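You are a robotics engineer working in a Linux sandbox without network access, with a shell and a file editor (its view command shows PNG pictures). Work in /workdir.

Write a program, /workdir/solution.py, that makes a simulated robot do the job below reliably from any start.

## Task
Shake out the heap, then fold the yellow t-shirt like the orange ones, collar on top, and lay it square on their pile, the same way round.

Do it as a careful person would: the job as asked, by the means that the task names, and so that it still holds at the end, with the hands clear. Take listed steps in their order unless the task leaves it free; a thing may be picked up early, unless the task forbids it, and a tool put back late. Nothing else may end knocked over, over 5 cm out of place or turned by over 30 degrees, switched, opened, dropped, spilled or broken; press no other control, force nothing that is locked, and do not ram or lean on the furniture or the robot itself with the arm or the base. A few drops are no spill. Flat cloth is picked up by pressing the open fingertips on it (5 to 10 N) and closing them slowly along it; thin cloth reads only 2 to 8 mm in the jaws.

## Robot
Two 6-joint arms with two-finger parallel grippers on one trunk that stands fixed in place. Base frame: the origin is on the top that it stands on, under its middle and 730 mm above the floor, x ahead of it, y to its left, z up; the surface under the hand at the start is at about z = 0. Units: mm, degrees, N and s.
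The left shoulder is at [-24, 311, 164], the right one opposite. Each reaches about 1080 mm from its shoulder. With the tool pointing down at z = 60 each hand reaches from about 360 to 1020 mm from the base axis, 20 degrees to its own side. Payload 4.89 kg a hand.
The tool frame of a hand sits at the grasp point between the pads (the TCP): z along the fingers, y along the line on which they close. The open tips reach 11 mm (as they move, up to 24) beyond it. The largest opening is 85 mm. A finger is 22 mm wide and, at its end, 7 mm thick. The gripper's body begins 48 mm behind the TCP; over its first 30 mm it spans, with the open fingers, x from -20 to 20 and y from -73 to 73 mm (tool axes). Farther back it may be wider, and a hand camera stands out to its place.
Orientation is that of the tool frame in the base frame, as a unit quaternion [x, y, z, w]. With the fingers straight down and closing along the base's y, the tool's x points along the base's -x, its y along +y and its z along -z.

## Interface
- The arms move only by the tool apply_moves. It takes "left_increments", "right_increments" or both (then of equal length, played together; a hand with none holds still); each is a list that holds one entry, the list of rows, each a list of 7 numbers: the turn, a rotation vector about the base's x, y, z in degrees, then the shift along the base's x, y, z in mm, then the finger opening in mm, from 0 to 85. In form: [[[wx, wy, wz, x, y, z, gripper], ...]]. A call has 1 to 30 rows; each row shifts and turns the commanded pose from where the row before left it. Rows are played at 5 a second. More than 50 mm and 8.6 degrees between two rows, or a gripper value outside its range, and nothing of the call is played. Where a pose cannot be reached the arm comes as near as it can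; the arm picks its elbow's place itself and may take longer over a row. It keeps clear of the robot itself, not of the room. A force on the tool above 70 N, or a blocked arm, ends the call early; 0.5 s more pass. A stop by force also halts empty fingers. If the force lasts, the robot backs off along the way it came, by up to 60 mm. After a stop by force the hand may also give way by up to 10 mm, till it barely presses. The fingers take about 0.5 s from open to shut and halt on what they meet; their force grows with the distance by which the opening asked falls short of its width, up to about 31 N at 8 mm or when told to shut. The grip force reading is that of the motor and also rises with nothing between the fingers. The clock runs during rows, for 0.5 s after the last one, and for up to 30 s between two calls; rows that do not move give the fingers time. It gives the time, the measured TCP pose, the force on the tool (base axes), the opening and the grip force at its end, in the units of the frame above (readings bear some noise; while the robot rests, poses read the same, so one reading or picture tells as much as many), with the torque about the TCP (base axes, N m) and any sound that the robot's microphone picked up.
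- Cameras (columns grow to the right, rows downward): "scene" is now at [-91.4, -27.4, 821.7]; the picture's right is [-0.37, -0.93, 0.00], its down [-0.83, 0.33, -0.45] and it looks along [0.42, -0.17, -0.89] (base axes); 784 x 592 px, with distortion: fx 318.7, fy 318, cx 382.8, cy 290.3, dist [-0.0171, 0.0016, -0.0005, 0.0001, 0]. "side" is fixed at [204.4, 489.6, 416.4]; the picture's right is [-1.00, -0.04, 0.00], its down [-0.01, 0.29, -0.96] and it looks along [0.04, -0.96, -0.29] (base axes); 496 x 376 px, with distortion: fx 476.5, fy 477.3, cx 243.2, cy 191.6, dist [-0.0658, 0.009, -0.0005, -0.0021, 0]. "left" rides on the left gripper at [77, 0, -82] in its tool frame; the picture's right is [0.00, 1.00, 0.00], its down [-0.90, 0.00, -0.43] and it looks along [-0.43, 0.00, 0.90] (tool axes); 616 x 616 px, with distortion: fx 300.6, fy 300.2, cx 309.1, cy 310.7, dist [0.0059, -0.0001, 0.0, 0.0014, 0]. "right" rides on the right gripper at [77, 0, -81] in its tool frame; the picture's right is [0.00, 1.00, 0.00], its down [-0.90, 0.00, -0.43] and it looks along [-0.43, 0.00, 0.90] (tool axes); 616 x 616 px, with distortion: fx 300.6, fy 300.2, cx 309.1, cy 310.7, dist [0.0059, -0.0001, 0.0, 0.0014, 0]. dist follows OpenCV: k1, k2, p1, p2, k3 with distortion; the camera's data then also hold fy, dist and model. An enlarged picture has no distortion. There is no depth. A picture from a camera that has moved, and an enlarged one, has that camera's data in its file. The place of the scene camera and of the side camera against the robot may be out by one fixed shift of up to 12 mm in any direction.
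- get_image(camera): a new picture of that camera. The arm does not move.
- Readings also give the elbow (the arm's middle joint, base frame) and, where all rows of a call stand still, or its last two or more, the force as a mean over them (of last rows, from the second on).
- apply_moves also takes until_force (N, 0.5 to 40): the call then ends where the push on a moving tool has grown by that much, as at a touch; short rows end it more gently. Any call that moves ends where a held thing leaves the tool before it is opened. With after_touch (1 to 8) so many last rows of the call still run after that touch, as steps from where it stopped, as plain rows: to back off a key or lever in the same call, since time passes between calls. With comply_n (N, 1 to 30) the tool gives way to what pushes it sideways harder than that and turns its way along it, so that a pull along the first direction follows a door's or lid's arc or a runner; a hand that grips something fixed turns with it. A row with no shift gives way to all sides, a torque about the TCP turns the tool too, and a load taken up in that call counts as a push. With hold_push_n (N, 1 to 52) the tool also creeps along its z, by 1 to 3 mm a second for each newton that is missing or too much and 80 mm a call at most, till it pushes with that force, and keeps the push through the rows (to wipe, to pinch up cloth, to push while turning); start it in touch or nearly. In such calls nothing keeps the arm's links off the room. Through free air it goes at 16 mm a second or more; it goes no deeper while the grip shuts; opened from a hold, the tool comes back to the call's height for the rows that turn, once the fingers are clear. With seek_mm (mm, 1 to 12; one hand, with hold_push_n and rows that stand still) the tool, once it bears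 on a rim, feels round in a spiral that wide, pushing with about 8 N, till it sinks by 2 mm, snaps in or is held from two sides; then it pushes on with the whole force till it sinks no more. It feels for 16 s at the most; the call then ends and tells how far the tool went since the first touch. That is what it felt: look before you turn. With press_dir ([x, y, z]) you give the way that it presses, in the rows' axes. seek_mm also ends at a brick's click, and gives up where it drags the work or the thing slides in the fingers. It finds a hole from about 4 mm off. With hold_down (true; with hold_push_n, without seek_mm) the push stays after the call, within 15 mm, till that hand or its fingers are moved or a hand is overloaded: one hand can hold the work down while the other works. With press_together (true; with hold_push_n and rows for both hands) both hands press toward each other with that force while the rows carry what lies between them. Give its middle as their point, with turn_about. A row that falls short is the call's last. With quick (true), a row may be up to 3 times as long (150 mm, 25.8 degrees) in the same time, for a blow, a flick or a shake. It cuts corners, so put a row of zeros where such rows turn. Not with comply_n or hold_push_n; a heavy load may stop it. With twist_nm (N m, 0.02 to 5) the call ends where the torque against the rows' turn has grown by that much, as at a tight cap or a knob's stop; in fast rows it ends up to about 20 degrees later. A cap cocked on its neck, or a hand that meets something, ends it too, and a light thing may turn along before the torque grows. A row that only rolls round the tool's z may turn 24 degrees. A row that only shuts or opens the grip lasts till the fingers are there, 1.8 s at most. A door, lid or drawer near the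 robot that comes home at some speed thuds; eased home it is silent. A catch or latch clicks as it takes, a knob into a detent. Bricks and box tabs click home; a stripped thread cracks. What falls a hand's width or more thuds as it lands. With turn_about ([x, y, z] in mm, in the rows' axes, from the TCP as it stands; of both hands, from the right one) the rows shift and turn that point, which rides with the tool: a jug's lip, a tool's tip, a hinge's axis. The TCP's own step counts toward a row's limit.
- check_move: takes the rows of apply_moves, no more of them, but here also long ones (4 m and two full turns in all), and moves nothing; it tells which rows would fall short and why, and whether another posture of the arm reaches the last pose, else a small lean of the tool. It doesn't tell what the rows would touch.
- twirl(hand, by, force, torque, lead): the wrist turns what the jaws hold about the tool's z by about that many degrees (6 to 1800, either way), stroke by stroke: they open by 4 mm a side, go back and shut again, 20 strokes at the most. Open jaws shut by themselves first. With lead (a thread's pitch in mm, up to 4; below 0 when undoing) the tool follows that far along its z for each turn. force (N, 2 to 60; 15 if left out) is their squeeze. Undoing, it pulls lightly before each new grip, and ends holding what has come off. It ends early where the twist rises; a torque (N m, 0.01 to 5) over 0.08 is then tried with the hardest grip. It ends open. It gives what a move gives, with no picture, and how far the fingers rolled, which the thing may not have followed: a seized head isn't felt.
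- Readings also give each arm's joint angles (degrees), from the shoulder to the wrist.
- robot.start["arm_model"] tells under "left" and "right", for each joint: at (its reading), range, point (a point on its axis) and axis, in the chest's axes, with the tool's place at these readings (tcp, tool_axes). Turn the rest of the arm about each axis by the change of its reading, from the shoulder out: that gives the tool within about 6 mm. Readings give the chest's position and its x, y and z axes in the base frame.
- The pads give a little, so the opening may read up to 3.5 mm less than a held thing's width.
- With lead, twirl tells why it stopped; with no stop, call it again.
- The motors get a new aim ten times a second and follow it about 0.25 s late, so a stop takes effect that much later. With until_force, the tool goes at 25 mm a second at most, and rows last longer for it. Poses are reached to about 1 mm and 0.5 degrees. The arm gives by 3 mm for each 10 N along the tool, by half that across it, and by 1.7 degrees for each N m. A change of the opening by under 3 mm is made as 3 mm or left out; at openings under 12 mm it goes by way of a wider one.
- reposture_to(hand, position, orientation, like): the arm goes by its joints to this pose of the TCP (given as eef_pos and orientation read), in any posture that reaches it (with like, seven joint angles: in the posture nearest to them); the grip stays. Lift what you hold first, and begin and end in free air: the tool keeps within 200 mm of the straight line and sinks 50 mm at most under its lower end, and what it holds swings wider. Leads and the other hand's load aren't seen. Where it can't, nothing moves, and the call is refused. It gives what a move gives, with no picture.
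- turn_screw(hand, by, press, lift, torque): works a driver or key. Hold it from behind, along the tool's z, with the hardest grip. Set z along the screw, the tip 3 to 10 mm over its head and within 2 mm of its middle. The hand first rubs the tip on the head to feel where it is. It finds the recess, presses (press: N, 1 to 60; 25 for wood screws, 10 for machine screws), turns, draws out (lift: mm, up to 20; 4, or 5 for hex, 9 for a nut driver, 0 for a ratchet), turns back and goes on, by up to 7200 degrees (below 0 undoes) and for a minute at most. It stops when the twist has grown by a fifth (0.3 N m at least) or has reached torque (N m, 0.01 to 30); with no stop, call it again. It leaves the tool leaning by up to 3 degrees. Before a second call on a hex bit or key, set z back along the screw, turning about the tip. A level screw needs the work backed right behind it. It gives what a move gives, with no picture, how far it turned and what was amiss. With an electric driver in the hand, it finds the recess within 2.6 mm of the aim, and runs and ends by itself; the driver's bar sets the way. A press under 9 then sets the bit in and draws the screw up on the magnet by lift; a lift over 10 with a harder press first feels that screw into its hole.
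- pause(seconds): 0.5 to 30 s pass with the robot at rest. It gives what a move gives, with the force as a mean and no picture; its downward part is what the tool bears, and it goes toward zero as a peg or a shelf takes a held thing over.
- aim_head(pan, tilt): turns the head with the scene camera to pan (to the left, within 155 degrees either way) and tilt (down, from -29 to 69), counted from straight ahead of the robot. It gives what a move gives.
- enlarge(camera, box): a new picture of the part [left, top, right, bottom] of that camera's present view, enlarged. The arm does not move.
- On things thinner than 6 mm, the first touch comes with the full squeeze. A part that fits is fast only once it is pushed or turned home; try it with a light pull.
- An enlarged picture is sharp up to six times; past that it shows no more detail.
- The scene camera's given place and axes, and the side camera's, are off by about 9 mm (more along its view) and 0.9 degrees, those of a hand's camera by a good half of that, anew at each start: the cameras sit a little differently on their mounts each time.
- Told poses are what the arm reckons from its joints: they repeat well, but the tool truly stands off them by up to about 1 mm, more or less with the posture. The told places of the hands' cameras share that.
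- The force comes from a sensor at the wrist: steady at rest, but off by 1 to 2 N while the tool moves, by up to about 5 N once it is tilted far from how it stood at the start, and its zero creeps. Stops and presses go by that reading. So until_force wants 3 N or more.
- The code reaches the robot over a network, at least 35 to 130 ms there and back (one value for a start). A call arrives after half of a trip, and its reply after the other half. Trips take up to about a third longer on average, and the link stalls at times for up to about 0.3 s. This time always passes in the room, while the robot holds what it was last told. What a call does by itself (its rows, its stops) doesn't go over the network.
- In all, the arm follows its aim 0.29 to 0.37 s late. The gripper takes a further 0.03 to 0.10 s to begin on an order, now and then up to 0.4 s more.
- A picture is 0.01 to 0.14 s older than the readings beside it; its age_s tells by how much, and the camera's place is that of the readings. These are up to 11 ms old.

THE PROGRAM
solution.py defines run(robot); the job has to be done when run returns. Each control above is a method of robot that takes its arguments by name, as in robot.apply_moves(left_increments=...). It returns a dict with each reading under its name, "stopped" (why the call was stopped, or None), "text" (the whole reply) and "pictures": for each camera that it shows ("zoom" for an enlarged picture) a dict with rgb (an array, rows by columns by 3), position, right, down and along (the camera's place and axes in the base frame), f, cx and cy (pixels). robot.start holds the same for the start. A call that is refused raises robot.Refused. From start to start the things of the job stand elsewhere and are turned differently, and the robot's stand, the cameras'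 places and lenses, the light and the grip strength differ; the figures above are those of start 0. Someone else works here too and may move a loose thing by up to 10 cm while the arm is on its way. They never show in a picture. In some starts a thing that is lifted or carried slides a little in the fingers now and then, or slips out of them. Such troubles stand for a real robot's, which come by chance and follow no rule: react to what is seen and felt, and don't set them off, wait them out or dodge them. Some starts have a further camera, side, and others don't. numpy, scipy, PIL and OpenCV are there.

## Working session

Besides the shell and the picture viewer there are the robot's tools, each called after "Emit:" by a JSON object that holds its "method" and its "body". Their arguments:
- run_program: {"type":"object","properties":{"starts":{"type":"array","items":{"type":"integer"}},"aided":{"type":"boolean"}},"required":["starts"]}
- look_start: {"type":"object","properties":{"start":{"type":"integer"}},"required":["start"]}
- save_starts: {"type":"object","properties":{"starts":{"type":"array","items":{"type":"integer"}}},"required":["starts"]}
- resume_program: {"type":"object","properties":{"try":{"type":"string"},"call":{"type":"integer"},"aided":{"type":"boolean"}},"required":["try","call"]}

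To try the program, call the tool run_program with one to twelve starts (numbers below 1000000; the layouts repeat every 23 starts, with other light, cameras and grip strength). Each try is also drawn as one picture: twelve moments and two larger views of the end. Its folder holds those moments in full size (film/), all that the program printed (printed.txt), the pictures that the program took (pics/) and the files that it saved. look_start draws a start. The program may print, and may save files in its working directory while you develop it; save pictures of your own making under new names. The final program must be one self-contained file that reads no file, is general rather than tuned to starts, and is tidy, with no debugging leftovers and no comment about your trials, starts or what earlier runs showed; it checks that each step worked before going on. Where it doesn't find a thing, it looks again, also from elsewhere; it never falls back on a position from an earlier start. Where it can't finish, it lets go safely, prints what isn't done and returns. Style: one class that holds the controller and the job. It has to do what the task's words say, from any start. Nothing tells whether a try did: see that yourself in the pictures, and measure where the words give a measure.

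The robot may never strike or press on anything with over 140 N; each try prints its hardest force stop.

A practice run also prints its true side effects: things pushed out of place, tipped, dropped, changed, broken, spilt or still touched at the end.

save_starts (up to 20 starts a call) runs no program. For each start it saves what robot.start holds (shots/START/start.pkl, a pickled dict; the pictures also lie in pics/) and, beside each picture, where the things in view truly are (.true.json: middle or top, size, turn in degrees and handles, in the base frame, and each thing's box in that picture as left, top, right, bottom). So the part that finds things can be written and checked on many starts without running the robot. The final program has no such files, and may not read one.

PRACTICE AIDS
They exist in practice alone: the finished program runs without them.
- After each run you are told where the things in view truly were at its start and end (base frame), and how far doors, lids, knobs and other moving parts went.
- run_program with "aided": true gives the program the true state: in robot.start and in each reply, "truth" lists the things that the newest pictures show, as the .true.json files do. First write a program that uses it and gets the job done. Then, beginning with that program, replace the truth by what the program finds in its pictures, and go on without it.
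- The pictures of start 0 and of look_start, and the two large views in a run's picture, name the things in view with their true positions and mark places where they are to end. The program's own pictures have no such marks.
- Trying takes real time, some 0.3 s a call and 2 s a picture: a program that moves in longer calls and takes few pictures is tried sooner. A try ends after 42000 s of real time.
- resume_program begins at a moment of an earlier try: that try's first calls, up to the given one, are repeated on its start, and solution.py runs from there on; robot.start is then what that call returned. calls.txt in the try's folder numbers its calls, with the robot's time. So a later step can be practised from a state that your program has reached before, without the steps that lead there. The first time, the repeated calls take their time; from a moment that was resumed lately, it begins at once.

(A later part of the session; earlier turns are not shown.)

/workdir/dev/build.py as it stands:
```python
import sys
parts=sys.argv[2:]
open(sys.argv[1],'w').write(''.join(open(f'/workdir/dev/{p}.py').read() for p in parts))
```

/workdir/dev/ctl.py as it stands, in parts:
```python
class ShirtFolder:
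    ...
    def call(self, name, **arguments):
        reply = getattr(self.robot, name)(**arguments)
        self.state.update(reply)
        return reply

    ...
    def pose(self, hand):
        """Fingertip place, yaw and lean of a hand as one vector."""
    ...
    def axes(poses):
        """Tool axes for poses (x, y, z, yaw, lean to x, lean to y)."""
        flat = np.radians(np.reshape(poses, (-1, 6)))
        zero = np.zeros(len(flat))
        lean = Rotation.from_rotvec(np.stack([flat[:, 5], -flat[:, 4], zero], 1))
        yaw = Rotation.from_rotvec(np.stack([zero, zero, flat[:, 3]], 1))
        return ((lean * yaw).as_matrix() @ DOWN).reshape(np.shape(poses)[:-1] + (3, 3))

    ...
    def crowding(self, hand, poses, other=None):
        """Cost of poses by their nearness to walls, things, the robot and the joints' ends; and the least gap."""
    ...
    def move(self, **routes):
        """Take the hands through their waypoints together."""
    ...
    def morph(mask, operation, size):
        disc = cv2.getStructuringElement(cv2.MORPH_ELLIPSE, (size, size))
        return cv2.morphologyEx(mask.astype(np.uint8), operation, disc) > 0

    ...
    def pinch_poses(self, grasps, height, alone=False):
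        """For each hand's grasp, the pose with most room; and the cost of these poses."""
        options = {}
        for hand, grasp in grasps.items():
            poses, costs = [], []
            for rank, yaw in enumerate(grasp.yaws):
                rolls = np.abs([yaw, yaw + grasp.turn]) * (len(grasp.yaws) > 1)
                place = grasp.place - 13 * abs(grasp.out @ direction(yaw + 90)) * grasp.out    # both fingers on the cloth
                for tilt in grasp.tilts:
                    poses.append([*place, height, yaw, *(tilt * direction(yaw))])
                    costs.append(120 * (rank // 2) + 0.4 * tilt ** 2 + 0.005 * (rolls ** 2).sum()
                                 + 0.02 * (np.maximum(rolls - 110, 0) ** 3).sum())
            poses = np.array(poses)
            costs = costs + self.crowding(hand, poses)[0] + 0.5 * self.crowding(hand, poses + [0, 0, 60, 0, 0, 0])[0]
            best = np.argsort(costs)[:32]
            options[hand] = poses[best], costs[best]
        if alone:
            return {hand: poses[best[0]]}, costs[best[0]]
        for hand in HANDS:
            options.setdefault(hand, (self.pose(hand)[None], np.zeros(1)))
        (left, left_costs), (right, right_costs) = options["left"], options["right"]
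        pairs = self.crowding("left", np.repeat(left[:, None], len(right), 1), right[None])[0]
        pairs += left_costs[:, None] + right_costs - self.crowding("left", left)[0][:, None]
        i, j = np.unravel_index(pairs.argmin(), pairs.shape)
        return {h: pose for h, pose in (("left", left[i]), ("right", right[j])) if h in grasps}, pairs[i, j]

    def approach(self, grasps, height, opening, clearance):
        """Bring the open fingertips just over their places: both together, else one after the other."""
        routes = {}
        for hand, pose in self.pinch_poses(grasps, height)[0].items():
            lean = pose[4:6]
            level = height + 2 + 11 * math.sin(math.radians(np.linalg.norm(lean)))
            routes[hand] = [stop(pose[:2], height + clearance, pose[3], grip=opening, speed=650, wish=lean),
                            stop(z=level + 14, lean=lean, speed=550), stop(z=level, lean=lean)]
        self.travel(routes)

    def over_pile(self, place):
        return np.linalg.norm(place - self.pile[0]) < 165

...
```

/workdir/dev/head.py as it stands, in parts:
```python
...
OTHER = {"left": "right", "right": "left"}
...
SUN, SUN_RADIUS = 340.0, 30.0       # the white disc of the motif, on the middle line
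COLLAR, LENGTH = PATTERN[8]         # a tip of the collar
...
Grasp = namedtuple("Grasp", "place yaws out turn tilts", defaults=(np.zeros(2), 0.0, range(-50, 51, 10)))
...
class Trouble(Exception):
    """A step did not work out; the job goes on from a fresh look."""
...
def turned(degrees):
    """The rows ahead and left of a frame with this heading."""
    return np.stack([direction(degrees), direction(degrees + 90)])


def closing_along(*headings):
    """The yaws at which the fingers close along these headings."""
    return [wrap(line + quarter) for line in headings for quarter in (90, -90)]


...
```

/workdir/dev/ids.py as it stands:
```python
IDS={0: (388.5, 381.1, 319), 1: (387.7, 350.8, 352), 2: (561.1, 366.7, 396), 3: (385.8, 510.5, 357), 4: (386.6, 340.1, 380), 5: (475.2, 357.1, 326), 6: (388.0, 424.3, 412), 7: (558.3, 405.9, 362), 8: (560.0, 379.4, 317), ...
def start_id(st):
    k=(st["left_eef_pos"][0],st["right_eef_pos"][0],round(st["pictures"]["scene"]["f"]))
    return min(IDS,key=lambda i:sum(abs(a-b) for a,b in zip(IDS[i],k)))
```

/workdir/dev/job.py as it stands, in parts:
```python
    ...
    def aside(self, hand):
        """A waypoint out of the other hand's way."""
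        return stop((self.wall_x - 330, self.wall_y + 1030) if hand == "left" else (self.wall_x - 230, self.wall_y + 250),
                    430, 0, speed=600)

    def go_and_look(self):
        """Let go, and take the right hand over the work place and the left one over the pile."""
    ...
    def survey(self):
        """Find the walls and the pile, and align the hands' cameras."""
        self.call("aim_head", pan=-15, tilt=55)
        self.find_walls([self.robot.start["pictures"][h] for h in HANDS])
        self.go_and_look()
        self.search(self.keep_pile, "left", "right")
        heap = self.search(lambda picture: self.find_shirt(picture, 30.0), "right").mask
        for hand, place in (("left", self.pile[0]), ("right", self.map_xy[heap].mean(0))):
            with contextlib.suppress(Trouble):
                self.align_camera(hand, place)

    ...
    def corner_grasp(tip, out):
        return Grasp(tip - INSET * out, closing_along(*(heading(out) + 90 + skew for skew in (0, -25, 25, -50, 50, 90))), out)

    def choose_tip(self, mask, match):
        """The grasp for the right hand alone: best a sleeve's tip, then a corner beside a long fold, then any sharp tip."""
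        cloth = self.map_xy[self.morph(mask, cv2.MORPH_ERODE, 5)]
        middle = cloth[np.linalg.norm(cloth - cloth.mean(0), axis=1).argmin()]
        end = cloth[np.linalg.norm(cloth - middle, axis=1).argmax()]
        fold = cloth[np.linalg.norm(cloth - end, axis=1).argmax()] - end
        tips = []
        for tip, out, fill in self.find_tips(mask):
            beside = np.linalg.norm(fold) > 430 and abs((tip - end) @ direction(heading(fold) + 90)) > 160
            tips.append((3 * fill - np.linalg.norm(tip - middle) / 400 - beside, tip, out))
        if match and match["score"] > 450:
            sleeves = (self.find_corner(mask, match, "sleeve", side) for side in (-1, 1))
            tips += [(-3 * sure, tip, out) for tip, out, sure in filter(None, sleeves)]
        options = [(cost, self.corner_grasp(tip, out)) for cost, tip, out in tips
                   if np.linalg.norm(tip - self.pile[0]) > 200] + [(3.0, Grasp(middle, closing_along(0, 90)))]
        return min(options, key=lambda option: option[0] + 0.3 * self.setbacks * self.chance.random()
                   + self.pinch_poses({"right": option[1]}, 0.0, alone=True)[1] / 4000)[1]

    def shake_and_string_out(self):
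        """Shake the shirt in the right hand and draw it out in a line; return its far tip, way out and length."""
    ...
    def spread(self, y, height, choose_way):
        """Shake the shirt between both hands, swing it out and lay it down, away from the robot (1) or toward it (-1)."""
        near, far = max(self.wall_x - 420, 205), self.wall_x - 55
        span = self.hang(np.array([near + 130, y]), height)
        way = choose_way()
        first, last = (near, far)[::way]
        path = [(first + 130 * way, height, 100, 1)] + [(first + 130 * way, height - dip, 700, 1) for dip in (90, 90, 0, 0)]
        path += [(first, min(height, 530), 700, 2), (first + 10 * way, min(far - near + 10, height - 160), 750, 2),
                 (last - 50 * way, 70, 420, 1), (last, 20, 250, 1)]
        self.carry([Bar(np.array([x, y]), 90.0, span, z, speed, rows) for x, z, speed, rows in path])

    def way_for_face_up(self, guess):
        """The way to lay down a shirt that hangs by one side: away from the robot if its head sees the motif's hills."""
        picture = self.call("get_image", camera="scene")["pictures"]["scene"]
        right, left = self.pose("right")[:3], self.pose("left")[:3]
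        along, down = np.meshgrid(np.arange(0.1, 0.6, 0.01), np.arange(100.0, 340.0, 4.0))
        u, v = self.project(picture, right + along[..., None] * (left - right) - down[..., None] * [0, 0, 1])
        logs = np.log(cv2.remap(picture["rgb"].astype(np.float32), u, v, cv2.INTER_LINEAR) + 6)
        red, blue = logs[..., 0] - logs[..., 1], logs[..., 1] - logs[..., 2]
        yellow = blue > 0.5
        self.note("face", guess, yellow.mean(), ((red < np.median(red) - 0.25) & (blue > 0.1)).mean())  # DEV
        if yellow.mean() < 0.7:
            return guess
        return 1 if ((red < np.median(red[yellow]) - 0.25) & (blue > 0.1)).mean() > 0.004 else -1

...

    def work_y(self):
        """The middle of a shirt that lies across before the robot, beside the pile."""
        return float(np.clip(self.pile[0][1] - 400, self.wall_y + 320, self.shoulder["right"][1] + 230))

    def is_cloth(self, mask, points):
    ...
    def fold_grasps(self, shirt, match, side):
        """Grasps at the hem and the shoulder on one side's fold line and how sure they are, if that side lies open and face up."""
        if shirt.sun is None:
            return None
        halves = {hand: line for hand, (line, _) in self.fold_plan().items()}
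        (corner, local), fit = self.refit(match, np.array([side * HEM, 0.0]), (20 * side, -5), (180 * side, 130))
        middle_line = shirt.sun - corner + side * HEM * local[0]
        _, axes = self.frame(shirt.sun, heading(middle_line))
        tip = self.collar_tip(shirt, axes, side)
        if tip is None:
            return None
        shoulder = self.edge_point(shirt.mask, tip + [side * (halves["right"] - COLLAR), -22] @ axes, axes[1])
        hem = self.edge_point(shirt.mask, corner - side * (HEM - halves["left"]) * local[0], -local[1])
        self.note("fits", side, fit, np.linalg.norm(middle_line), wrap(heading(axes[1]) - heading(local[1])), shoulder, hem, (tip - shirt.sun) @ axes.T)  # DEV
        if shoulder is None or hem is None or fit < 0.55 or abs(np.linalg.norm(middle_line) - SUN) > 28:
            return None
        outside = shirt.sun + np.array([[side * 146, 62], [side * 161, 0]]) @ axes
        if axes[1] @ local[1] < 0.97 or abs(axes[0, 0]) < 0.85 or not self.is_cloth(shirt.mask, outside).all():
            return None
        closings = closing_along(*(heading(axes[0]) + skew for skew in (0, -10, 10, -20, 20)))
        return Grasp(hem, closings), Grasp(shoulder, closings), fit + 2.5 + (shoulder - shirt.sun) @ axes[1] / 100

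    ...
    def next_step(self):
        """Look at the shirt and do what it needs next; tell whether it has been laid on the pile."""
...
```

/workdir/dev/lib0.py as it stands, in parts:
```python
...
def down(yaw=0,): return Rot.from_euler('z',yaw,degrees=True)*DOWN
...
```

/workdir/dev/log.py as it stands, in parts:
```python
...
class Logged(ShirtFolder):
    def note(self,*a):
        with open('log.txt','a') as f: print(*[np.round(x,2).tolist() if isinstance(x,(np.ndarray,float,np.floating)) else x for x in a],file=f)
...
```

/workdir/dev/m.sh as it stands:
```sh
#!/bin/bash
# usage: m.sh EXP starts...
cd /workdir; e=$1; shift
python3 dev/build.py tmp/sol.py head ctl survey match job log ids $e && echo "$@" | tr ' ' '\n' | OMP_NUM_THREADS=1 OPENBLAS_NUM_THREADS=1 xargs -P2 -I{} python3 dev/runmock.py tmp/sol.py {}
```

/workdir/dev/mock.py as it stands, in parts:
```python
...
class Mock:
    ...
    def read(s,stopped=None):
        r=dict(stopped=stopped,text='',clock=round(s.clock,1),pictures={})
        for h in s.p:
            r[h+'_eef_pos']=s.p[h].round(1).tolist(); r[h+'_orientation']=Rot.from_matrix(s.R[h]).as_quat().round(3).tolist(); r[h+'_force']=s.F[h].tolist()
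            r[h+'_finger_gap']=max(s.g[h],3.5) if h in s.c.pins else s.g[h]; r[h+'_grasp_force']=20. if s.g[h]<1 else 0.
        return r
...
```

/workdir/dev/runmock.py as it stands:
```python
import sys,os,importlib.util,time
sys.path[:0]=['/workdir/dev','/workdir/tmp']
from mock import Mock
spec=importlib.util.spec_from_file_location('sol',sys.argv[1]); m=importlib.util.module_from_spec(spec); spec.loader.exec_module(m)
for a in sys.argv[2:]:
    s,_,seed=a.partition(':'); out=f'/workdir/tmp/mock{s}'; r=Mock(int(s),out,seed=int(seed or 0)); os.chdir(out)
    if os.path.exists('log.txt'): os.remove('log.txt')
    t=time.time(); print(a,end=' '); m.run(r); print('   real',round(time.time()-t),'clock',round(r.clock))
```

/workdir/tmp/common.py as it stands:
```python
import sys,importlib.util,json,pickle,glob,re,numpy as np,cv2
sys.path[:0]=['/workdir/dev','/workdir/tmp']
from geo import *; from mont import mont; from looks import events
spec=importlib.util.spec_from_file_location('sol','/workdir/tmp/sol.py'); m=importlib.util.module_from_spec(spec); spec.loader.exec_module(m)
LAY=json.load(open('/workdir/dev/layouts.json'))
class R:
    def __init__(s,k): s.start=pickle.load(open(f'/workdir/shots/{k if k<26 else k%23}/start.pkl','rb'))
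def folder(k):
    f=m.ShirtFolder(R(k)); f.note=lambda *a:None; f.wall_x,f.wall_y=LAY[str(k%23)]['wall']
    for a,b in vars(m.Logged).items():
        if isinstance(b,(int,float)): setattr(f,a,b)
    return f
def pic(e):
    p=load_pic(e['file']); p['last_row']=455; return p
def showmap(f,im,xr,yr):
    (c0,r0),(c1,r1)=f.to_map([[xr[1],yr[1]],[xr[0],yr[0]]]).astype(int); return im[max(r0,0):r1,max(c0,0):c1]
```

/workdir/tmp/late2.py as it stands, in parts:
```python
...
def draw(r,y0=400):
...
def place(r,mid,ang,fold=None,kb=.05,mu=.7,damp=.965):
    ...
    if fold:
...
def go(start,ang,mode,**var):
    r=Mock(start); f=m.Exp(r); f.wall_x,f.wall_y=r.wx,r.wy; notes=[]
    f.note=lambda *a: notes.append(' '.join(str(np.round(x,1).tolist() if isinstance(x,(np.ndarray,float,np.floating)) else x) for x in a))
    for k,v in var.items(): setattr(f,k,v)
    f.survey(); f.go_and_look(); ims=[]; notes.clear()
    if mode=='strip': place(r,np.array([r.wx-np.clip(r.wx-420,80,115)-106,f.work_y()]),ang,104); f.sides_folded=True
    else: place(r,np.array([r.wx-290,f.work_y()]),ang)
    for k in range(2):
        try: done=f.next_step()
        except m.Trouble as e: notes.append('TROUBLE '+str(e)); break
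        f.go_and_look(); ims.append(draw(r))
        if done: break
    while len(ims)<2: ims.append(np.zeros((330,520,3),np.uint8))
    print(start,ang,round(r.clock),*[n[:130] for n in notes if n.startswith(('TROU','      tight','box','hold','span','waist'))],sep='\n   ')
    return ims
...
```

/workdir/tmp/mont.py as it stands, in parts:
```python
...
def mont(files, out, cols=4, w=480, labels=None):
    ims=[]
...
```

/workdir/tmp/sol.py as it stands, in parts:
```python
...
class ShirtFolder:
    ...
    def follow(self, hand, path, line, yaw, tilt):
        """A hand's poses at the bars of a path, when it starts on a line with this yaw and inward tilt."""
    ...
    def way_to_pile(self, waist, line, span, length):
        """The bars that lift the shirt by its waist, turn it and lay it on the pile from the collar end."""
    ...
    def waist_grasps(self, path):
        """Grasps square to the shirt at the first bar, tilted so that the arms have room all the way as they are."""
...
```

```bash
cd /workdir; for s in 1 4 11 13 19 21 3 6 7 14 22 16; do echo -n "$s: "; grep -o '"lies_open":[0-9.]*' runs/019_start$s/log.txt | cut -d: -f2 | tr '\n' ' '; echo; done; grep truth runs/019_start3/log.txt | tail -1; cat tmp/pk.py; ls runs/019_start3; cat runs/019_start3/printed.txt
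```

```text
1: 0.17 0.17 0.17 0.17 0.17 0.17 0.17 0.17 0.26 0.33 0.34 0.32 0.32 0.33 0.2 0.44 0.44 0.11 0.69 0.69 0.12 0.51 0.51 0.09 0.08 0.27 0.27 0.28 
4: 0.17 0.17 0.17 0.17 0.17 0.17 0.17 0.17 0.19 0.38 0.33 0.33 0.38 0.14 0.57 0.57 0.39 0.15 0.61 0.61 0.14 0.68 0.68 0.22 0.51 0.51 0.12 0.12 0.27 0.27 0.29 
11: 0.17 0.17 0.17 0.17 0.17 0.17 0.17 0.17 0.38 0.31 0.31 0.33 0.31 0.39 0.2 0.64 0.64 0.15 0.76 0.76 0.12 0.47 0.47 0.09 0.09 0.24 0.24 0.25 
13: 0.17 0.17 0.17 0.17 0.17 0.17 0.17 0.17 0.29 0.36 0.38 0.35 0.34 0.35 0.15 0.61 0.61 0.11 0.89 0.89 0.1 0.5 0.5 0.09 0.09 0.26 0.26 0.27 
19: 0.17 0.17 0.17 0.17 0.17 0.17 0.17 0.17 0.26 0.46 0.18 0.66 0.66 0.13 0.82 0.82 0.14 0.51 0.51 0.1 0.1 0.25 0.25 0.27 
21: 0.17 0.17 0.17 0.17 0.17 0.17 0.17 0.17 0.34 0.5 0.45 0.19 0.6 0.6 0.14 0.8 0.8 0.1 0.5 0.5 0.09 0.09 0.26 0.26 0.27 
3: 0.17 0.17 0.17 0.17 0.17 0.17 0.17 0.17 0.33 0.37 0.47 0.46 0.21 0.68 0.68 0.11 0.89 0.89 0.1 0.5 0.5 0.08 0.08 0.25 0.25 0.27 
6: 0.17 0.17 0.17 0.17 0.17 0.17 0.17 0.17 0.37 0.29 0.33 0.35 0.36 0.31 0.19 0.48 0.48 0.12 0.86 0.86 0.12 0.49 0.49 0.09 0.09 0.25 0.25 0.27 
7: 0.17 0.17 0.17 0.17 0.17 0.17 0.17 0.17 0.31 0.5 0.45 0.19 0.65 0.65 0.13 0.83 0.83 0.11 0.52 0.52 0.09 0.09 0.26 0.26 0.28 
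14: 0.17 0.17 0.17 0.17 0.17 0.17 0.17 0.17 0.23 0.37 0.36 0.13 0.62 0.62 0.13 0.79 0.79 0.1 0.5 0.5 0.09 0.09 0.26 0.26 0.27 
22: 0.17 0.17 0.17 0.17 0.17 0.17 0.17 0.17 0.22 0.4 0.32 0.16 0.58 0.58 0.12 0.86 0.86 0.11 0.52 0.52 0.09 0.1 0.27 0.27 0.28 
16: 0.17 0.17 0.17 0.17 0.17 0.17 0.17 0.17 0.24 0.32 0.34 0.44 0.16 0.61 0.61 0.13 0.91 0.91 0.12 0.47 0.35 0.4 0.35 0.38 0.41 0.42 0.18 0.57 0.57 
   truth [{"name":"yellow t-shirt","centre":[226.0,190.0,59.0],"corners":[[120.0,279.0,66.0],[115.0,94.0,54.0],[335.0,77.0,57.0],[329.0,300.0,63.0]],"top_z":86.0,"own_corners":[[339.0,240.0,57.0],[334.0,176.0,63.0],[284.0,230.0,56.0],[267.0,142.0,61.0]],"lies_open":0.27,"neck":[347.0,189.0,58.0]},{"name":"folded orange t-shirt","centre":[232.0,190.0,37.0],"size":[215.0,244.0,21.0],"yaw":-90.0,"tilt":0,"foot_top_z":[27.0,47.0]},{"name":"folded orange t-shirt","centre":[230.0,181.0,16.0],"size":[215.0,244.0,21.0],"yaw":-92.0,"tilt":0,"foot_top_z":[4.0,28.0]}]
import json,sys,numpy as np
for d in sys.argv[1:]:
    L=[l for l in open(f'/workdir/runs/{d}/log.txt') if l.strip().startswith('truth')]
    T=json.loads(L[-1].strip()[6:]); y=[t for t in T if 'yellow' in t['name']][0]; o=[t for t in T if 'orange' in t['name']]
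    if d==sys.argv[1]: print(y); print(o[0])
    o=max(o,key=lambda t:t['centre'][2]); a=np.radians(o.get('turn',o.get('turned',o.get('yaw',0)))+90); R=np.array([[np.cos(a),np.sin(a)],[-np.sin(a),np.cos(a)]])
    f=lambda p:((np.array(p)[...,:2]-o['centre'][:2])@R.T).round().astype(int).tolist()
    print(d,'corners',f(y['corners']),'centre',f(y['centre']),'neck',f(y['neck']),'own',f(y['own_corners']),'top',y['top_z'])
calls.txt
film
film.png
log.txt
pics
plans.json
printed.txt
solution.py
end 177.4
```

Emit:
{"method": "save_starts", "body": {"starts": [27,28,31,32,33,35,38,40,41,43,46,48]}}

```text
shots/27: start.pkl, pics/000_scene.true.json, pics/000_right.true.json, pics/000_left.true.json, pics/000_side.true.json
shots/28: start.pkl, pics/000_scene.true.json, pics/000_right.true.json, pics/000_left.true.json, pics/000_side.true.json
shots/31: start.pkl, pics/000_scene.true.json, pics/000_right.true.json, pics/000_left.true.json, pics/000_side.true.json
shots/32: start.pkl, pics/000_scene.true.json, pics/000_right.true.json, pics/000_left.true.json, pics/000_side.true.json
shots/33: start.pkl, pics/000_scene.true.json, pics/000_right.true.json, pics/000_left.true.json, pics/000_side.true.json
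shots/35: start.pkl, pics/000_scene.true.json, pics/000_right.true.json, pics/000_left.true.json, pics/000_side.true.json
shots/38: start.pkl, pics/000_scene.true.json, pics/000_right.true.json, pics/000_left.true.json, pics/000_side.true.json
shots/40: start.pkl, pics/000_scene.true.json, pics/000_right.true.json, pics/000_left.true.json, pics/000_side.true.json
shots/41: start.pkl, pics/000_scene.true.json, pics/000_right.true.json, pics/000_left.true.json, pics/000_side.true.json
shots/43: start.pkl, pics/000_scene.true.json, pics/000_right.true.json, pics/000_left.true.json, pics/000_side.true.json
shots/46: start.pkl, pics/000_scene.true.json, pics/000_right.true.json, pics/000_left.true.json, pics/000_side.true.json
shots/48: start.pkl, pics/000_scene.true.json, pics/000_right.true.json, pics/000_left.true.json, pics/000_side.true.json
```

```bash
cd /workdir
python3 - <<'E'
import pickle,re
s=open('dev/job.py').read()
old="""        if tip is None:
            return None
        shoulder ="""
new="""        if tip is None or (tip - shirt.sun) @ axes[1] < LENGTH - SUN - 26:      # the collar is tucked under
            return None
        shoulder ="""
print(s.count(old), s.count(new))
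if s.count(old)==1: open('dev/job.py','w').write(s.replace(old,new))
ns={}; exec(open('dev/ids.py').read(),ns); I=ns['IDS']
for k in [27,28,31,32,33,35,38,40,41,43,46,48]:
    st=pickle.load(open(f'shots/{k}/start.pkl','rb')); I[k]=(float(st["left_eef_pos"][0]),float(st["right_eef_pos"][0]),round(st["pictures"]["scene"]["f"]))
t=open('dev/ids.py').read().split('\n'); t[0]='IDS='+repr(I); open('dev/ids.py','w').write('\n'.join(t))
exec(open('dev/ids.py').read(),ns)
print([(k,ns['start_id'](pickle.load(open(f'shots/{k}/start.pkl','rb')))) for k in I if k>25])
E
cat > dev/e12.py <<'E'

class Enough(Exception): pass
FORCE={28:'strip',41:'strip',32:'strip',31:'packet',33:'packet',35:'packet'}
class Exp(Logged):
    force_path=None
    def pic(self,c): return self.call('get_image',camera=c)['pictures'][c]
    def views(self):
        self.pic('scene')
        if 'side' in self.robot.start['pictures']: self.pic('side')
    def shake_out(self,*a):
        if self.state['clock']>340: raise Enough()
        super().shake_out(*a)
    def spread(self,*a):
        if self.state['clock']>420: raise Enough()
        super().spread(*a)
    def hang(self,m,h):
        r=super().hang(m,h)
        if h!=560: self.pic('scene')
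        return r
    def carry(self,path,tilts=None):
        super().carry(path,tilts)
        if tilts: self.views()
    def set_down(self):
        self.views(); super().set_down()
    def is_neat(self,strip):
        ok=bool(super().is_neat(strip)); self.note('neat',ok)
        if self.force_path=='strip':
            self.force_path=None; self.note('FORCED refold'); return False
        return ok
    def check_pile(self):
        super().check_pile()
        if self.force_path=='packet' and self.state['clock']<260:
            self.force_path=None; raise Trouble('FORCED redo')
def run(robot):
    f=Exp(robot); f.force_path=FORCE.get(start_id(robot.start))
    try:
        f.run(); print('end',f.state['clock'])
    except Exception as e:
        f.note(traceback.format_exc()); print('FAIL',f.state.get('clock'),repr(e)[:100])
    json.dump(f.plans,open('plans.json','w')); f.plans.clear()
E
time bash dev/m.sh e12 28 31 27 41
```

```text
1 0
[(27, 27), (28, 28), (31, 31), (32, 32), (33, 33), (35, 35), (38, 38), (40, 40), (41, 41), (43, 43), (46, 46), (48, 48)]
28 FAIL 350.1 Enough()
   real 40 clock 350
31 FAIL 377.2 Enough()
   real 41 clock 377
27 FAIL 376.3 Enough()
   real 37 clock 376
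41 FAIL 363.3 Enough()
   real 38 clock 363
real	1m20.366s
user	2m30.733s
sys	0m4.279s
```

```bash
cd /workdir; for s in 28 31; do echo "-- $s"; grep -E "^(==|TROUBLE|trailing|hold|box|packet|span|match|face|neat|FORCED)" tmp/mock$s/log.txt | cut -c1-110 | head -40; done
```

```text
-- 28
match 240 [-6.0, 134.0] -17.9
== shake_out 12.2
trailing [420.0, -70.0] [-0.69, 0.72] 474.23
trailing [608.0, -32.0] [0.16, 0.99] 513.4
== spread 43.9
span 503.94
match 607 [753.0, -25.0] -143.0
hold (False, -1) True
== spread 59.6
span 226.26
face -1 1.0 0.0
match 514 [86.0, -247.0] -8.2
== shake_out 70.5
trailing [588.0, -78.0] [0.83, 0.56] 464.54
trailing [508.0, -104.0] [-0.62, 0.78] 431.82
trailing [586.0, -130.0] [0.61, 0.79] 412.94
trailing [492.0, -114.0] [-0.34, 0.94] 422.12
trailing [606.0, -130.0] [0.91, 0.42] 417.23
trailing [508.0, -94.0] [0.01, 1.0] 441.69
== spread 160.9
span 434.99
match 408 [780.0, -297.0] 154.0
hold (False, 1) False
== spread 176.0
span 266.46
face -1 0.99 0.0
match 701 [166.0, -459.0] 50.4
hold (False, -1) True
== spread 193.1
span 269.99
face -1 0.96 0.0
match 566 [367.0, -84.0] -83.2
hold (False, -1) False
== spread 209.4
span 302.54
face 1 1.0 0.0
match 642 [370.0, -50.0] -77.5
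hold (False, -1) True
== spread 224.5
span 323.06
-- 31
match 253 [-93.0, 48.0] 0.3
== shake_out 12.4
TROUBLE the right hand holds no cloth
== set_down 18.7
match 251 [-93.0, 49.0] 0.2
== shake_out 21.6
TROUBLE the right hand holds no cloth
== set_down 27.9
match 253 [-93.0, 48.0] 0.3
== shake_out 30.8
trailing [590.0, -78.0] [0.6, 0.8] 470.59
trailing [624.0, -70.0] [0.76, 0.64] 485.37
trailing [510.0, -56.0] [-0.19, 0.98] 485.6
== spread 76.7
span 477.71
match 308 [934.0, -184.0] 170.5
== shake_out 86.4
trailing [502.0, -40.0] [-0.4, 0.91] 501.67
== spread 102.6
span 510.1
match 1304 [708.0, -325.0] 136.2
hold (False, 1) True
== spread 118.3
span 348.44
face 1 0.79 0.09
match 1373 [459.0, 49.0] -99.0
hold (True, 1) True
== fold_sides 134.6
span 423.5
match 313 [522.0, -451.0] 92.1
== shake_out 144.4
trailing [594.0, -80.0] [0.82, 0.58] 469.37
trailing [606.0, -98.0] [0.4, 0.92] 454.08
trailing [586.0, -86.0] [0.79, 0.62] 462.18
trailing [462.0, -56.0] [-0.26, 0.97] 487.88
== spread 203.5
span 486.6
match 1039 [730.0, -32.0] -146.9
hold (False, -1) True
== spread 218.6
```

```bash
cd /workdir/tmp; cat > late3.py <<'E'
from late2 import *
def go(start,mode):
    r=Mock(start); f=m.Exp(r); notes=[]
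    f.note=lambda *a: notes.append(' '.join(str(np.round(x,1).tolist() if isinstance(x,(np.ndarray,float,np.floating)) else x) for x in a))
    f.survey(); f.go_and_look(); ims=[]; notes.clear(); f.force_path=mode
    place(r,np.array([r.wx-np.clip(r.wx-420,80,115)-106,f.work_y()]),-90,100); f.stage=m.STRIP
    if mode=='packet': f.is_neat=lambda s:True
    for k in range(2):
        try:
            if f.next_step(): f.check_pile()
        except m.Trouble as e: notes.append('TROUBLE '+str(e)); f.set_down()
        f.go_and_look(); ims.append(draw(r))
    print(start,mode,round(r.clock),*[n[:130] for n in notes if n.startswith(('TROU','      tight','box','hold','span','waist','==','pinch','packet'))],sep='\n   ')
    return ims
ims=[];lab=[]
for s in sys.argv[1:]:
    for mode in('strip','packet'): ims+=go(int(s),mode); lab+=[f'{s} {mode}']*2
mont(ims,'/workdir/tmp/m1.png',4,400,lab)
E
time python3 late3.py 28 27 41
```

```text
28
   strip
   43
   box [428.0, -256.0] -90.0 [472.0, 188.0] [6.0, 2.0] -2.0
   == unfold 12.8
   pinch {'left': [509.0, -35.0], 'right': [507.0, -465.0]}
   == spread 17.8
   span 422.0
   hold (False, -1) True
   pinch {'left': [363.0, -43.0], 'right': [325.0, -428.0]}
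   == spread 32.6
   span 380.9
28
   packet
   128
   box [428.0, -256.0] -90.0 [472.0, 188.0] [6.0, 2.0] -2.0
   == stack 12.8
   waist 391.7 [5, 10]
   pinch {'left': [480.0, -259.0], 'right': [376.0, -259.0]}
   == check_pile 27.3
   packet [[-17.8, -1.6], [11.0, -19.9]] 142
   TROUBLE the shirt on the pile is not folded neatly
   == set_down 30.5
   == shake_out 32.1
   pinch {'right': [244.0, 140.0]}
   pinch {'right': [505.0, -426.0]}
   pinch {'right': [483.0, -258.0]}
   pinch {'right': [524.0, -176.0]}
   pinch {'right': [518.0, -184.0]}
   pinch {'right': [517.0, -199.0]}
   TROUBLE the shirt stays tangled
   == set_down 126.1
27
   strip
   41
   box [312.0, -199.0] -90.0 [474.0, 188.0] [4.0, 4.0] -2.0
   == unfold 13.2
   pinch {'left': [393.0, 23.0], 'right': [395.0, -405.0]}
   == spread 18.2
   span 420.2
   hold (False, -1) True
   pinch {'left': [211.0, 16.0], 'right': [182.0, -255.0]}
   == spread 32.6
   span 259.5
27
   packet
   34
   box [312.0, -199.0] -90.0 [474.0, 188.0] [4.0, 4.0] -2.0
   == stack 13.2
   waist 28361.6 [-5, 10]
   pinch {'left': [364.0, -202.0], 'right': [260.0, -202.0]}
         tight right 1 self (7, 0) row 11 of 12 [260, -202, 7, 0, 10, 0, 60]
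   == check_pile 27.7
   packet [[-11.7, -16.3], [-18.9, -9.2]] 325
   TROUBLE the shirt does not lie square on the pile
   == set_down 30.9
   == shake_out 32.5
   pinch {'right': [52.0, 208.0]}
         tight right -56 arm (2, 17) row 10 of 11 [52, 208, 69, 90, 0, 0, 40]
         tight right -56 arm (2, 17) row 10 of 11 [52, 208, 69, 90, 0, 0, 40]
   TROUBLE no free way for the arms
   == set_down 33.6
41
   strip
   43
   box [378.0, -188.0] -90.0 [472.0, 188.0] [6.0, 2.0] 0.0
   == unfold 13.0
   pinch {'left': [457.0, 33.0], 'right': [457.0, -399.0]}
   == spread 18.0
   span 432.9
   hold (False, -1) True
   pinch {'left': [316.0, 33.0], 'right': [278.0, -356.0]}
   == spread 33.0
   span 378.4
41
   packet
   34
   box [378.0, -188.0] -90.0 [472.0, 188.0] [6.0, 2.0] 0.0
   == stack 13.0
   waist 7055.0 [-5, 20]
   pinch {'left': [430.0, -191.0], 'right': [326.0, -191.0]}
   == check_pile 27.5
   packet [[-11.4, -5.0], [4.6, -12.2]] 416
   TROUBLE the shirt does not lie square on the pile
   == set_down 30.7
   == shake_out 32.3
   pinch {'right': [138.0, 204.0]}
         tight right -57 arm (1, 17) row 10 of 11 [138, 204, 69, 90, 0, 0, 40]
         tight right -57 arm (1, 17) row 10 of 11 [138, 204, 69, 90, 0, 0, 40]
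   TROUBLE no free way for the arms
   == set_down 33.4
real	0m26.476s
user	0m26.152s
sys	0m0.656s
```

```bash
cd /workdir/tmp; cat > reach_pile.py <<'E'
from common import *
from mock import Mock
for k in range(23):
    r=Mock(k); f=m.Logged(r); f.note=lambda *a:None; f.wall_x,f.wall_y=r.wx,r.wy
    px,py,a=r.L['pile']; f.pile=(np.array([px,py]),a,np.array([222,200])); f.obstacles['pile']=(f.pile[0],145.,47.)
    f.obstacles['other heap']=(np.array([r.wx-148,r.wy+993]),115.,125.)
    out=[]
    for hand in m.HANDS:
        f.go_and_look(); o=m.OTHER[hand]; f.move(**{o:[f.aside(o)]})
        cs=[]
        for u,v in [(0,0),(80,-70),(80,70),(-80,-70),(-80,70),(80,0)]:
            g=m.Grasp(f.pile[0]+[u,v]@m.turned(a),m.closing_along(0,90,45,135))
            cs.append(round(f.pinch_poses({hand:g},67.)[1]))
        out.append(cs)
    print(k,r.wx,r.L['pile'],out)
E
python3 reach_pile.py
```

```text
0 650.0 [248.0, 127.0, 2.0] [[81, 81, 81, 81, 81, 81], [81, 81, 81, 81, 81, 81]]
1 500.0 [65, 215, -2] [[121, 81, 440, 81, 508, 121], [81, 81, 121, 241, 81, 81]]
2 650.0 [274.0, 109.0, 2.0] [[81, 81, 81, 81, 81, 81], [81, 81, 81, 81, 81, 81]]
3 650.0 [232.0, 190.0, 0.0] [[81, 81, 81, 81, 241, 81], [81, 81, 81, 81, 81, 81]]
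4 500.0 [60, 200, 0] [[121, 81, 272, 81, 384, 81], [81, 81, 85, 241, 81, 81]]
5 650.0 [241.0, 142.0, 8.0] [[81, 81, 81, 81, 81, 81], [81, 81, 81, 81, 81, 81]]
6 650.0 [193, 220, 0] [[81, 81, 81, 81, 543, 81], [81, 81, 121, 81, 121, 81]]
7 650.0 [207, 169, 3] [[81, 81, 81, 81, 183, 81], [81, 81, 81, 81, 81, 81]]
8 650.0 [230.0, 216.0, -4.0] [[81, 81, 88, 81, 441, 81], [81, 81, 88, 81, 121, 81]]
9 650.0 [226, 205, 15] [[81, 81, 81, 81, 241, 81], [81, 81, 118, 81, 81, 81]]
10 650.0 [244.0, 128.0, 0.0] [[81, 81, 81, 81, 81, 81], [81, 81, 81, 81, 81, 81]]
11 600.0 [135, 210, 3] [[121, 81, 141, 81, 531, 81], [81, 81, 121, 170, 81, 81]]
12 650.0 [237, 152, 2] [[81, 81, 81, 81, 121, 81], [81, 81, 81, 81, 81, 81]]
13 600.0 [160, 215, 3] [[121, 81, 121, 81, 587, 81], [81, 81, 121, 121, 99, 81]]
14 650.0 [267.0, 136.0, -1.0] [[81, 81, 81, 81, 81, 81], [81, 81, 81, 81, 81, 81]]
15 650.0 [217, 193, 3] [[81, 81, 81, 81, 241, 81], [81, 81, 81, 81, 81, 81]]
16 650.0 [225.0, 174.0, 1.0] [[81, 81, 81, 81, 196, 81], [81, 81, 81, 81, 81, 81]]
17 650.0 [236.0, 183.0, -6.0] [[81, 81, 81, 81, 241, 81], [81, 81, 81, 81, 81, 81]]
18 600.0 [140, 210, 0] [[121, 81, 121, 81, 647, 81], [81, 81, 121, 138, 86, 81]]
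19 600.0 [140, 210, 0] [[121, 81, 121, 81, 650, 81], [81, 81, 121, 138, 86, 81]]
20 650.0 [218.0, 207.0, 4.0] [[81, 81, 81, 81, 346, 81], [81, 81, 81, 81, 86, 81]]
21 600.0 [160, 215, 0] [[121, 81, 121, 81, 711, 81], [81, 81, 121, 121, 121, 81]]
22 650.0 [219.0, 180.0, 9.0] [[81, 81, 81, 81, 186, 81], [81, 81, 81, 81, 81, 81]]
```

```bash
cd /workdir; python3 - <<'E'
s=open('dev/ctl.py').read()
old=s[s.index("            poses = np.array(poses)\n            costs = costs + self.crowding(hand, poses)[0]"):s.index("    def approach(")]
new='''            poses, other = np.array(poses), None if alone or len(grasps) > 1 else self.pose(OTHER[hand])
            costs = costs + self.crowding(hand, poses, other)[0] + 0.5 * self.crowding(hand, poses + [0, 0, 60, 0, 0, 0])[0]
            best = np.argsort(costs)[:32]
            if len(grasps) == 1:
                return {hand: poses[best[0]]}, costs[best[0]]
            options[hand] = poses[best], costs[best]
        (left, left_costs), (right, right_costs) = options["left"], options["right"]
        pairs = self.crowding("left", np.repeat(left[:, None], len(right), 1), right[None])[0]
        pairs += left_costs[:, None] + right_costs - self.crowding("left", left)[0][:, None]
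        i, j = np.unravel_index(pairs.argmin(), pairs.shape)
        return {"left": left[i], "right": right[j]}, pairs[i, j]

'''
s=s.replace(old,new); open('dev/ctl.py','w').write(s)
s=open('dev/job.py').read()
old='''        options = [(cost, self.corner_grasp(tip, out)) for cost, tip, out in tips
                   if np.linalg.norm(tip - self.pile[0]) > 200] + [(3.0, Grasp(middle, closing_along(0, 90)))]
'''
new='''        inner = self.map_xy[self.morph(mask, cv2.MORPH_ERODE, 35)]
        if self.over_pile(middle) and len(inner):       # near a shoulder, but well clear of the pile's own edges
            middle = inner[(inner @ [1, -1]).argmax()]
        options = [(cost, self.corner_grasp(tip, out)) for cost, tip, out in tips
                   if np.linalg.norm(tip - self.pile[0]) > 200] + [(3.0, Grasp(middle, closing_along(0, 90, 45, 135)))]
'''
assert s.count(old)==1
open('dev/job.py','w').write(s.replace(old,new))
E
python3 dev/build.py tmp/sol.py head ctl survey match job log ids e12
cd tmp; cat > late4.py <<'E'
from late2 import *
def go(start):
    r=Mock(start); f=m.Exp(r); notes=[]
    f.note=lambda *a: notes.append(' '.join(str(np.round(x,1).tolist() if isinstance(x,(np.ndarray,float,np.floating)) else x) for x in a))
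    f.survey(); f.go_and_look(); notes.clear(); f.force_path='packet'
    place(r,np.array([r.wx-np.clip(r.wx-420,80,115)-106,f.work_y()]),-90,104); f.stage=m.STRIP
    f.is_neat=lambda s:True
    def once():
        m.ShirtFolder.shake_and_string_out(f); raise m.Trouble('fine')
    f.shake_and_string_out=once
    for k in range(2):
        try:
            if f.next_step(): f.check_pile()
        except m.Trouble as e:
            notes.append('TROUBLE '+str(e)[-25:])
            if not k: notes.clear()
    print(start,r.wx,round(r.clock),*[n[:130].strip() for n in notes if n.startswith(('TROU','      tight','hold','pinch'))],sep=' | ')
for s in sys.argv[1:]: go(int(s))
E
(python3 late4.py 1 4 11 13 18 19 21 24 27 41 & python3 late4.py 0 3 6 8 9 20 31 33 35 17; wait)
```

```text
1 | 500.0 | 24 | pinch {'left': [368.0, -192.0], 'right': [256.0, -192.0]} | tight right -10 self (7, 0) row 11 of 12 [256, -192, 8, 0, 15, 0, 60] | tight right -10 self (7, 0) row 5 of 6 [256, -192, 8, 0, 15, 0, 60] | TROUBLE ree way for the right arm
4 | 500.0 | 49 | pinch {'right': [152.0, 162.0]} | TROUBLE fine
11 | 600.0 | 49 | pinch {'right': [190.0, 172.0]} | TROUBLE fine
13 | 600.0 | 49 | pinch {'right': [194.0, 174.0]} | TROUBLE fine
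18 | 600.0 | 49 | pinch {'right': [158.0, 166.0]} | TROUBLE fine
19 | 600.0 | 49 | pinch {'right': [176.0, 164.0]} | TROUBLE fine
21 | 600.0 | 49 | pinch {'right': [206.0, 168.0]} | TROUBLE fine
24 | 500.0 | 24 | pinch {'left': [368.0, -192.0], 'right': [256.0, -192.0]} | tight right -10 self (7, 0) row 11 of 12 [256, -192, 8, 0, 15, 0, 60] | tight right -10 self (7, 0) row 5 of 6 [256, -192, 8, 0, 15, 0, 60] | TROUBLE ree way for the right arm
27 | 500.0 | 49 | pinch {'right': [158.0, 166.0]} | TROUBLE fine
41 | 600.0 | 49 | pinch {'right': [224.0, 166.0]} | TROUBLE fine
0 | 650.0 | 48 | pinch {'right': [338.0, 82.0]} | TROUBLE fine
3 | 650.0 | 49 | pinch {'right': [268.0, 136.0]} | TROUBLE fine
6 | 650.0 | 48 | pinch {'right': [240.0, 192.0]} | TROUBLE fine
8 | 650.0 | 49 | pinch {'right': [262.0, 170.0]} | TROUBLE fine
9 | 650.0 | 49 | pinch {'right': [288.0, 156.0]} | TROUBLE fine
20 | 650.0 | 49 | pinch {'right': [304.0, 162.0]} | TROUBLE fine
31 | 650.0 | 49 | pinch {'right': [270.0, 180.0]} | TROUBLE fine
33 | 650.0 | 49 | pinch {'right': [318.0, 120.0]} | TROUBLE fine
35 | 650.0 | 49 | pinch {'right': [278.0, 122.0]} | TROUBLE fine
17 | 650.0 | 49 | pinch {'right': [284.0, 162.0]} | TROUBLE fine/workdir/tmp/sol.py:526: RuntimeWarning: overflow encountered in multiply
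  near = cv2.distanceTransform((~lit).astype(np.uint8), cv2.DIST_L2, 5) * MAP_STEP < 220
```

```bash
cd /workdir; sed -i 's/cv2.DIST_L2, 5) \* MAP_STEP < 220/cv2.DIST_L2, 5) < 220 \/ MAP_STEP/' dev/survey.py; python3 dev/build.py tmp/sol.py head ctl survey match job log ids e12
for s in 1 4 11 13 19 21; do echo "-- $s"; awk '/^== fold_sides/{p=1} p' runs/019_start$s/log.txt | grep -E "^(box|waist|pinch|      tight)" | cut -c1-140; done
cd tmp; cat > waistmap.py <<'E'
from common import *
from mock import Mock
for k in map(int,sys.argv[1:]):
    r=Mock(k); f=m.Logged(r); f.note=lambda *a:None; f.wall_x,f.wall_y=r.wx,r.wy
    px,py,a=r.L['pile']; f.pile=(np.array([px,py]),a,np.array([222,200])); f.obstacles['pile']=(f.pile[0],145.,47.)
    f.obstacles['other heap']=(np.array([r.wx-148,r.wy+993]),115.,125.)
    print('layout',k,'work_y',f.work_y())
    for y in (-230,-200,-170,-140,-110):
        out=[]
        for x in (300,310,320,330,340):
          o=[]
          for ang in(-96,-90,-84):
            path=f.way_to_pile(np.array([x+r.wx-500,y]),ang+90,115,470); g=f.waist_grasps(path)
            P={h:f.follow(h,[path[0]._replace(z=5)],path[0].line,g[h].yaws[0],g[h].tilts[0]) for h in m.HANDS}
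            o.append('%3d'%min(f.crowding(h,P[h],P[m.OTHER[h]])[1][0] for h in m.HANDS))
          out.append(' '.join(o)+' (%d,%d)'%(g['left'].tilts[0],g['right'].tilts[0]))
        print(y,*out,sep=' | ')
E
python3 waistmap.py 1 4
```

```text
-- 1
box [303.3, -206.42] -87.5 [470.77, 188.38] [[8.44, 5.57], [12.27, 4.4]] [78.96, 2.22]
waist 26613.91 [0, 5]
pinch {'left': [356.0, -207.0], 'right': [251.0, -212.0]}
-- 4
box [310.05, -223.84] -91.0 [483.39, 207.7] [[11.6, 8.63], [5.1, 7.75]] [59.13, -1.84]
waist 29478.2 [-5, 5]
pinch {'left': [372.0, -228.0], 'right': [248.0, -226.0]}
      tight right -4 self (7, 0) row 11 of 12 [248, -226, 6, -1, 5, 0, 60]
      tight right 3 self (7, 0) row 0 of 22 [249, -226, 15, -1, 5, 0, 0]
-- 11
box [366.85, -203.47] -89.0 [475.27, 177.98] [[8.92, 2.8], [11.8, 11.1]] [79.25, -6.33]
waist 10553.38 [-5, 15]
pinch {'left': [417.0, -206.0], 'right': [317.0, -207.0]}
-- 13
box [367.87, -204.33] -87.0 [471.75, 185.97] [[14.43, 5.11], [11.89, 4.55]] [76.98, 1.16]
waist 10721.14 [-5, 15]
pinch {'left': [419.0, -205.0], 'right': [317.0, -210.0]}
-- 19
box [366.49, -200.63] -89.0 [465.81, 188.23] [[7.1, 3.01], [11.43, 6.08]] [74.34, 7.68]
waist 12000.77 [-5, 15]
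pinch {'left': [419.0, -203.0], 'right': [314.0, -205.0]}
-- 21
box [368.5, -204.38] -87.0 [466.09, 194.12] [[9.58, 2.7], [11.7, 5.21]] [81.07, -8.77]
waist 10775.85 [-5, 15]
pinch {'left': [424.0, -204.0], 'right': [314.0, -210.0]}
      tight right 4 self (7, 0) row 11 of 12 [314, -210, 8, 3, 15, 1, 60]
layout 1 work_y -190.10000000000002
-230 |  -4 -10 -15 (-5,5) |   0  -4 -10 (-5,5) | -11   0  -4 (-5,5) |  -5   6   1 (-5,5) |   0  -8   8 (-5,5)
-200 |   1  -7   4 (-5,5) |  -7  -2   9 (-5,5) |  -3   2  -5 (-10,10) |   1   7   0 (-10,10) |   6  -5   5 (-10,10)
-170 |   4   2   7 (-10,10) |   7   6  -5 (-10,15) |   2  10  -1 (-10,15) |   5   0   3 (-10,15) |   9   5   9 (-10,15)
-140 |  22   8   2 (-15,20) |  24  11   6 (-15,20) |  26  14  10 (-15,20) |  27  17  14 (-15,20) |  26  21  18 (-15,20)
-110 |  28  27  21 (-15,25) |  27  26  24 (-15,25) |  25  37  27 (-15,25) |  24  36  30 (-15,25) |  22  31  32 (-15,25)
layout 4 work_y -200.0
-230 |  -4 -10 -15 (-5,5) |   0  -5 -10 (-5,5) | -11   0  -4 (-5,5) |  -5   6   1 (-5,5) |   0   6   8 (-5,5)
-200 |   1  -7   4 (-5,5) |   6  -3   9 (-5,5) |  -3   2  12 (-5,5) |   1   7   0 (-5,10) |   6  -5   5 (-5,10)
-170 |   4   1   7 (-5,10) |   7   5  12 (-5,10) |  11  10  -1 (-10,15) |  15   0   3 (-10,15) |   9   4   8 (-10,15)
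-140 |  26  17  17 (-10,15) |  29  21  21 (-10,15) |  31  24   9 (-15,20) |  30  28  14 (-10,20) |  26  21  18 (-15,20)
-110 |  31  29  32 (-10,20) |  29  27  35 (-10,20) |  28  26  37 (-10,20) |  26  25  31 (-10,20) |  22  31  32 (-15,25)
```

```bash
cd /workdir; python3 - <<'E'
s=open('dev/job.py').read()
old='''        """The middle of a shirt that lies across before the robot, beside the pile."""
        return float(np.clip(self.pile[0][1] - 400, self.wall_y + 320, self.shoulder["right"][1] + 230))
'''
new='''        """The middle of a shirt that lies across before the robot, with its hem just clear of the pile."""
        x, y = self.pile[0]
        y -= 215 + math.sqrt(185 ** 2 - np.clip(self.work_x()[0] - x, 0, 145) ** 2)
        return float(np.clip(y, self.wall_y + 320, self.shoulder["right"][1] + 230))
'''
assert s.count(old)==1; s=s.replace(old,new)
old='''        near, far = max(self.wall_x - 420, 205), self.wall_x - 55
'''
assert s.count(old)==1; s=s.replace(old,'''        near, far = self.work_x()
''')
old='''    def work_y(self):
'''
s=s.replace(old,'''    def work_x(self):
        """The nearest and the farthest place where the hands can lay the shirt down."""
        return max(self.wall_x - 420, 205), self.wall_x - 55

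'''+old)
open('dev/job.py','w').write(s)
E
python3 dev/build.py tmp/sol.py head ctl survey match job log ids e12; cd tmp
sed -i 's/f.sides_folded=True/f.stage=m.STRIP/' late2.py
sed -i 's/f.work_y()\]),-90,104); f.stage/f.work_y()-18]),-90,104); f.stage/; s/if not k: notes.clear()/pass/' late4.py
(python3 late4.py 1 4 24 27 11 18 & python3 late2.py flat 1 4 27 24; wait)
```

```text
1 | 500.0 | 24 | pinch {'left': [368.0, -209.0], 'right': [256.0, -209.0]} | tight right -7 self (7, 0) row 11 of 12 [256, -209, 7, 0, 10, 0, 60] | tight right -7 self (7, 0) row 5 of 6 [256, -209, 7, 0, 10, 0, 60] | TROUBLE ree way for the right arm | pinch {'left': [368.0, -209.0], 'right': [256.0, -209.0]} | tight right -7 self (7, 0) row 11 of 12 [256, -209, 7, 0, 10, 0, 60] | tight right -7 self (7, 0) row 5 of 6 [256, -209, 7, 0, 10, 0, 60] | TROUBLE ree way for the right arm
4 | 500.0 | 22 | pinch {'left': [368.0, -209.0], 'right': [256.0, -209.0]} | tight right -7 self (7, 0) row 11 of 12 [256, -209, 7, 0, 10, 0, 60] | tight right -7 self (7, 0) row 5 of 6 [256, -209, 7, 0, 10, 0, 60] | TROUBLE ree way for the right arm | pinch {'left': [368.0, -209.0], 'right': [256.0, -209.0]} | tight right -7 self (7, 0) row 11 of 12 [256, -209, 7, 0, 10, 0, 60] | tight right -7 self (7, 0) row 5 of 6 [256, -209, 7, 0, 10, 0, 60] | TROUBLE ree way for the right arm
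24 | 500.0 | 24 | pinch {'left': [368.0, -209.0], 'right': [256.0, -209.0]} | tight right -7 self (7, 0) row 11 of 12 [256, -209, 7, 0, 10, 0, 60] | tight right -7 self (7, 0) row 5 of 6 [256, -209, 7, 0, 10, 0, 60] | TROUBLE ree way for the right arm | pinch {'left': [368.0, -209.0], 'right': [256.0, -209.0]} | tight right -7 self (7, 0) row 11 of 12 [256, -209, 7, 0, 10, 0, 60] | tight right -7 self (7, 0) row 5 of 6 [256, -209, 7, 0, 10, 0, 60] | TROUBLE ree way for the right arm
27 | 500.0 | 22 | pinch {'left': [368.0, -210.0], 'right': [256.0, -210.0]} | tight right -7 self (7, 0) row 11 of 12 [256, -210, 7, 0, 10, 0, 60] | tight right -7 self (7, 0) row 5 of 6 [256, -210, 7, 0, 10, 0, 60] | TROUBLE ree way for the right arm | pinch {'left': [368.0, -210.0], 'right': [256.0, -210.0]} | tight right -7 self (7, 0) row 11 of 12 [256, -210, 7, 0, 10, 0, 60] | tight right -7 self (7, 0) row 5 of 6 [256, -210, 7, 0, 10, 0, 60] | TROUBLE ree way for the right arm
11 | 600.0 | 49 | pinch {'left': [434.0, -210.0], 'right': [322.0, -210.0]} | TROUBLE ot lie square on the pile | pinch {'right': [190.0, 184.0]} | TROUBLE fine
18 | 600.0 | 49 | pinch {'left': [434.0, -209.0], 'right': [322.0, -209.0]} | TROUBLE ot lie square on the pile | pinch {'right': [168.0, 168.0]} | TROUBLE fine
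1
   -90
   103
   hold (True, 1) True
   span 428.4
   span 482.8
4
   -90
   122
   hold (True, 1) True
   span 430.6
   TROUBLE the shirt stays tangled
27
   -90
   60
   hold (True, 1) True
   span 428.8
   span 504.2
24
   -90
   48
   hold (False, 1) True
   span 399.6
   hold (True, -1) True
   span 392.8
```

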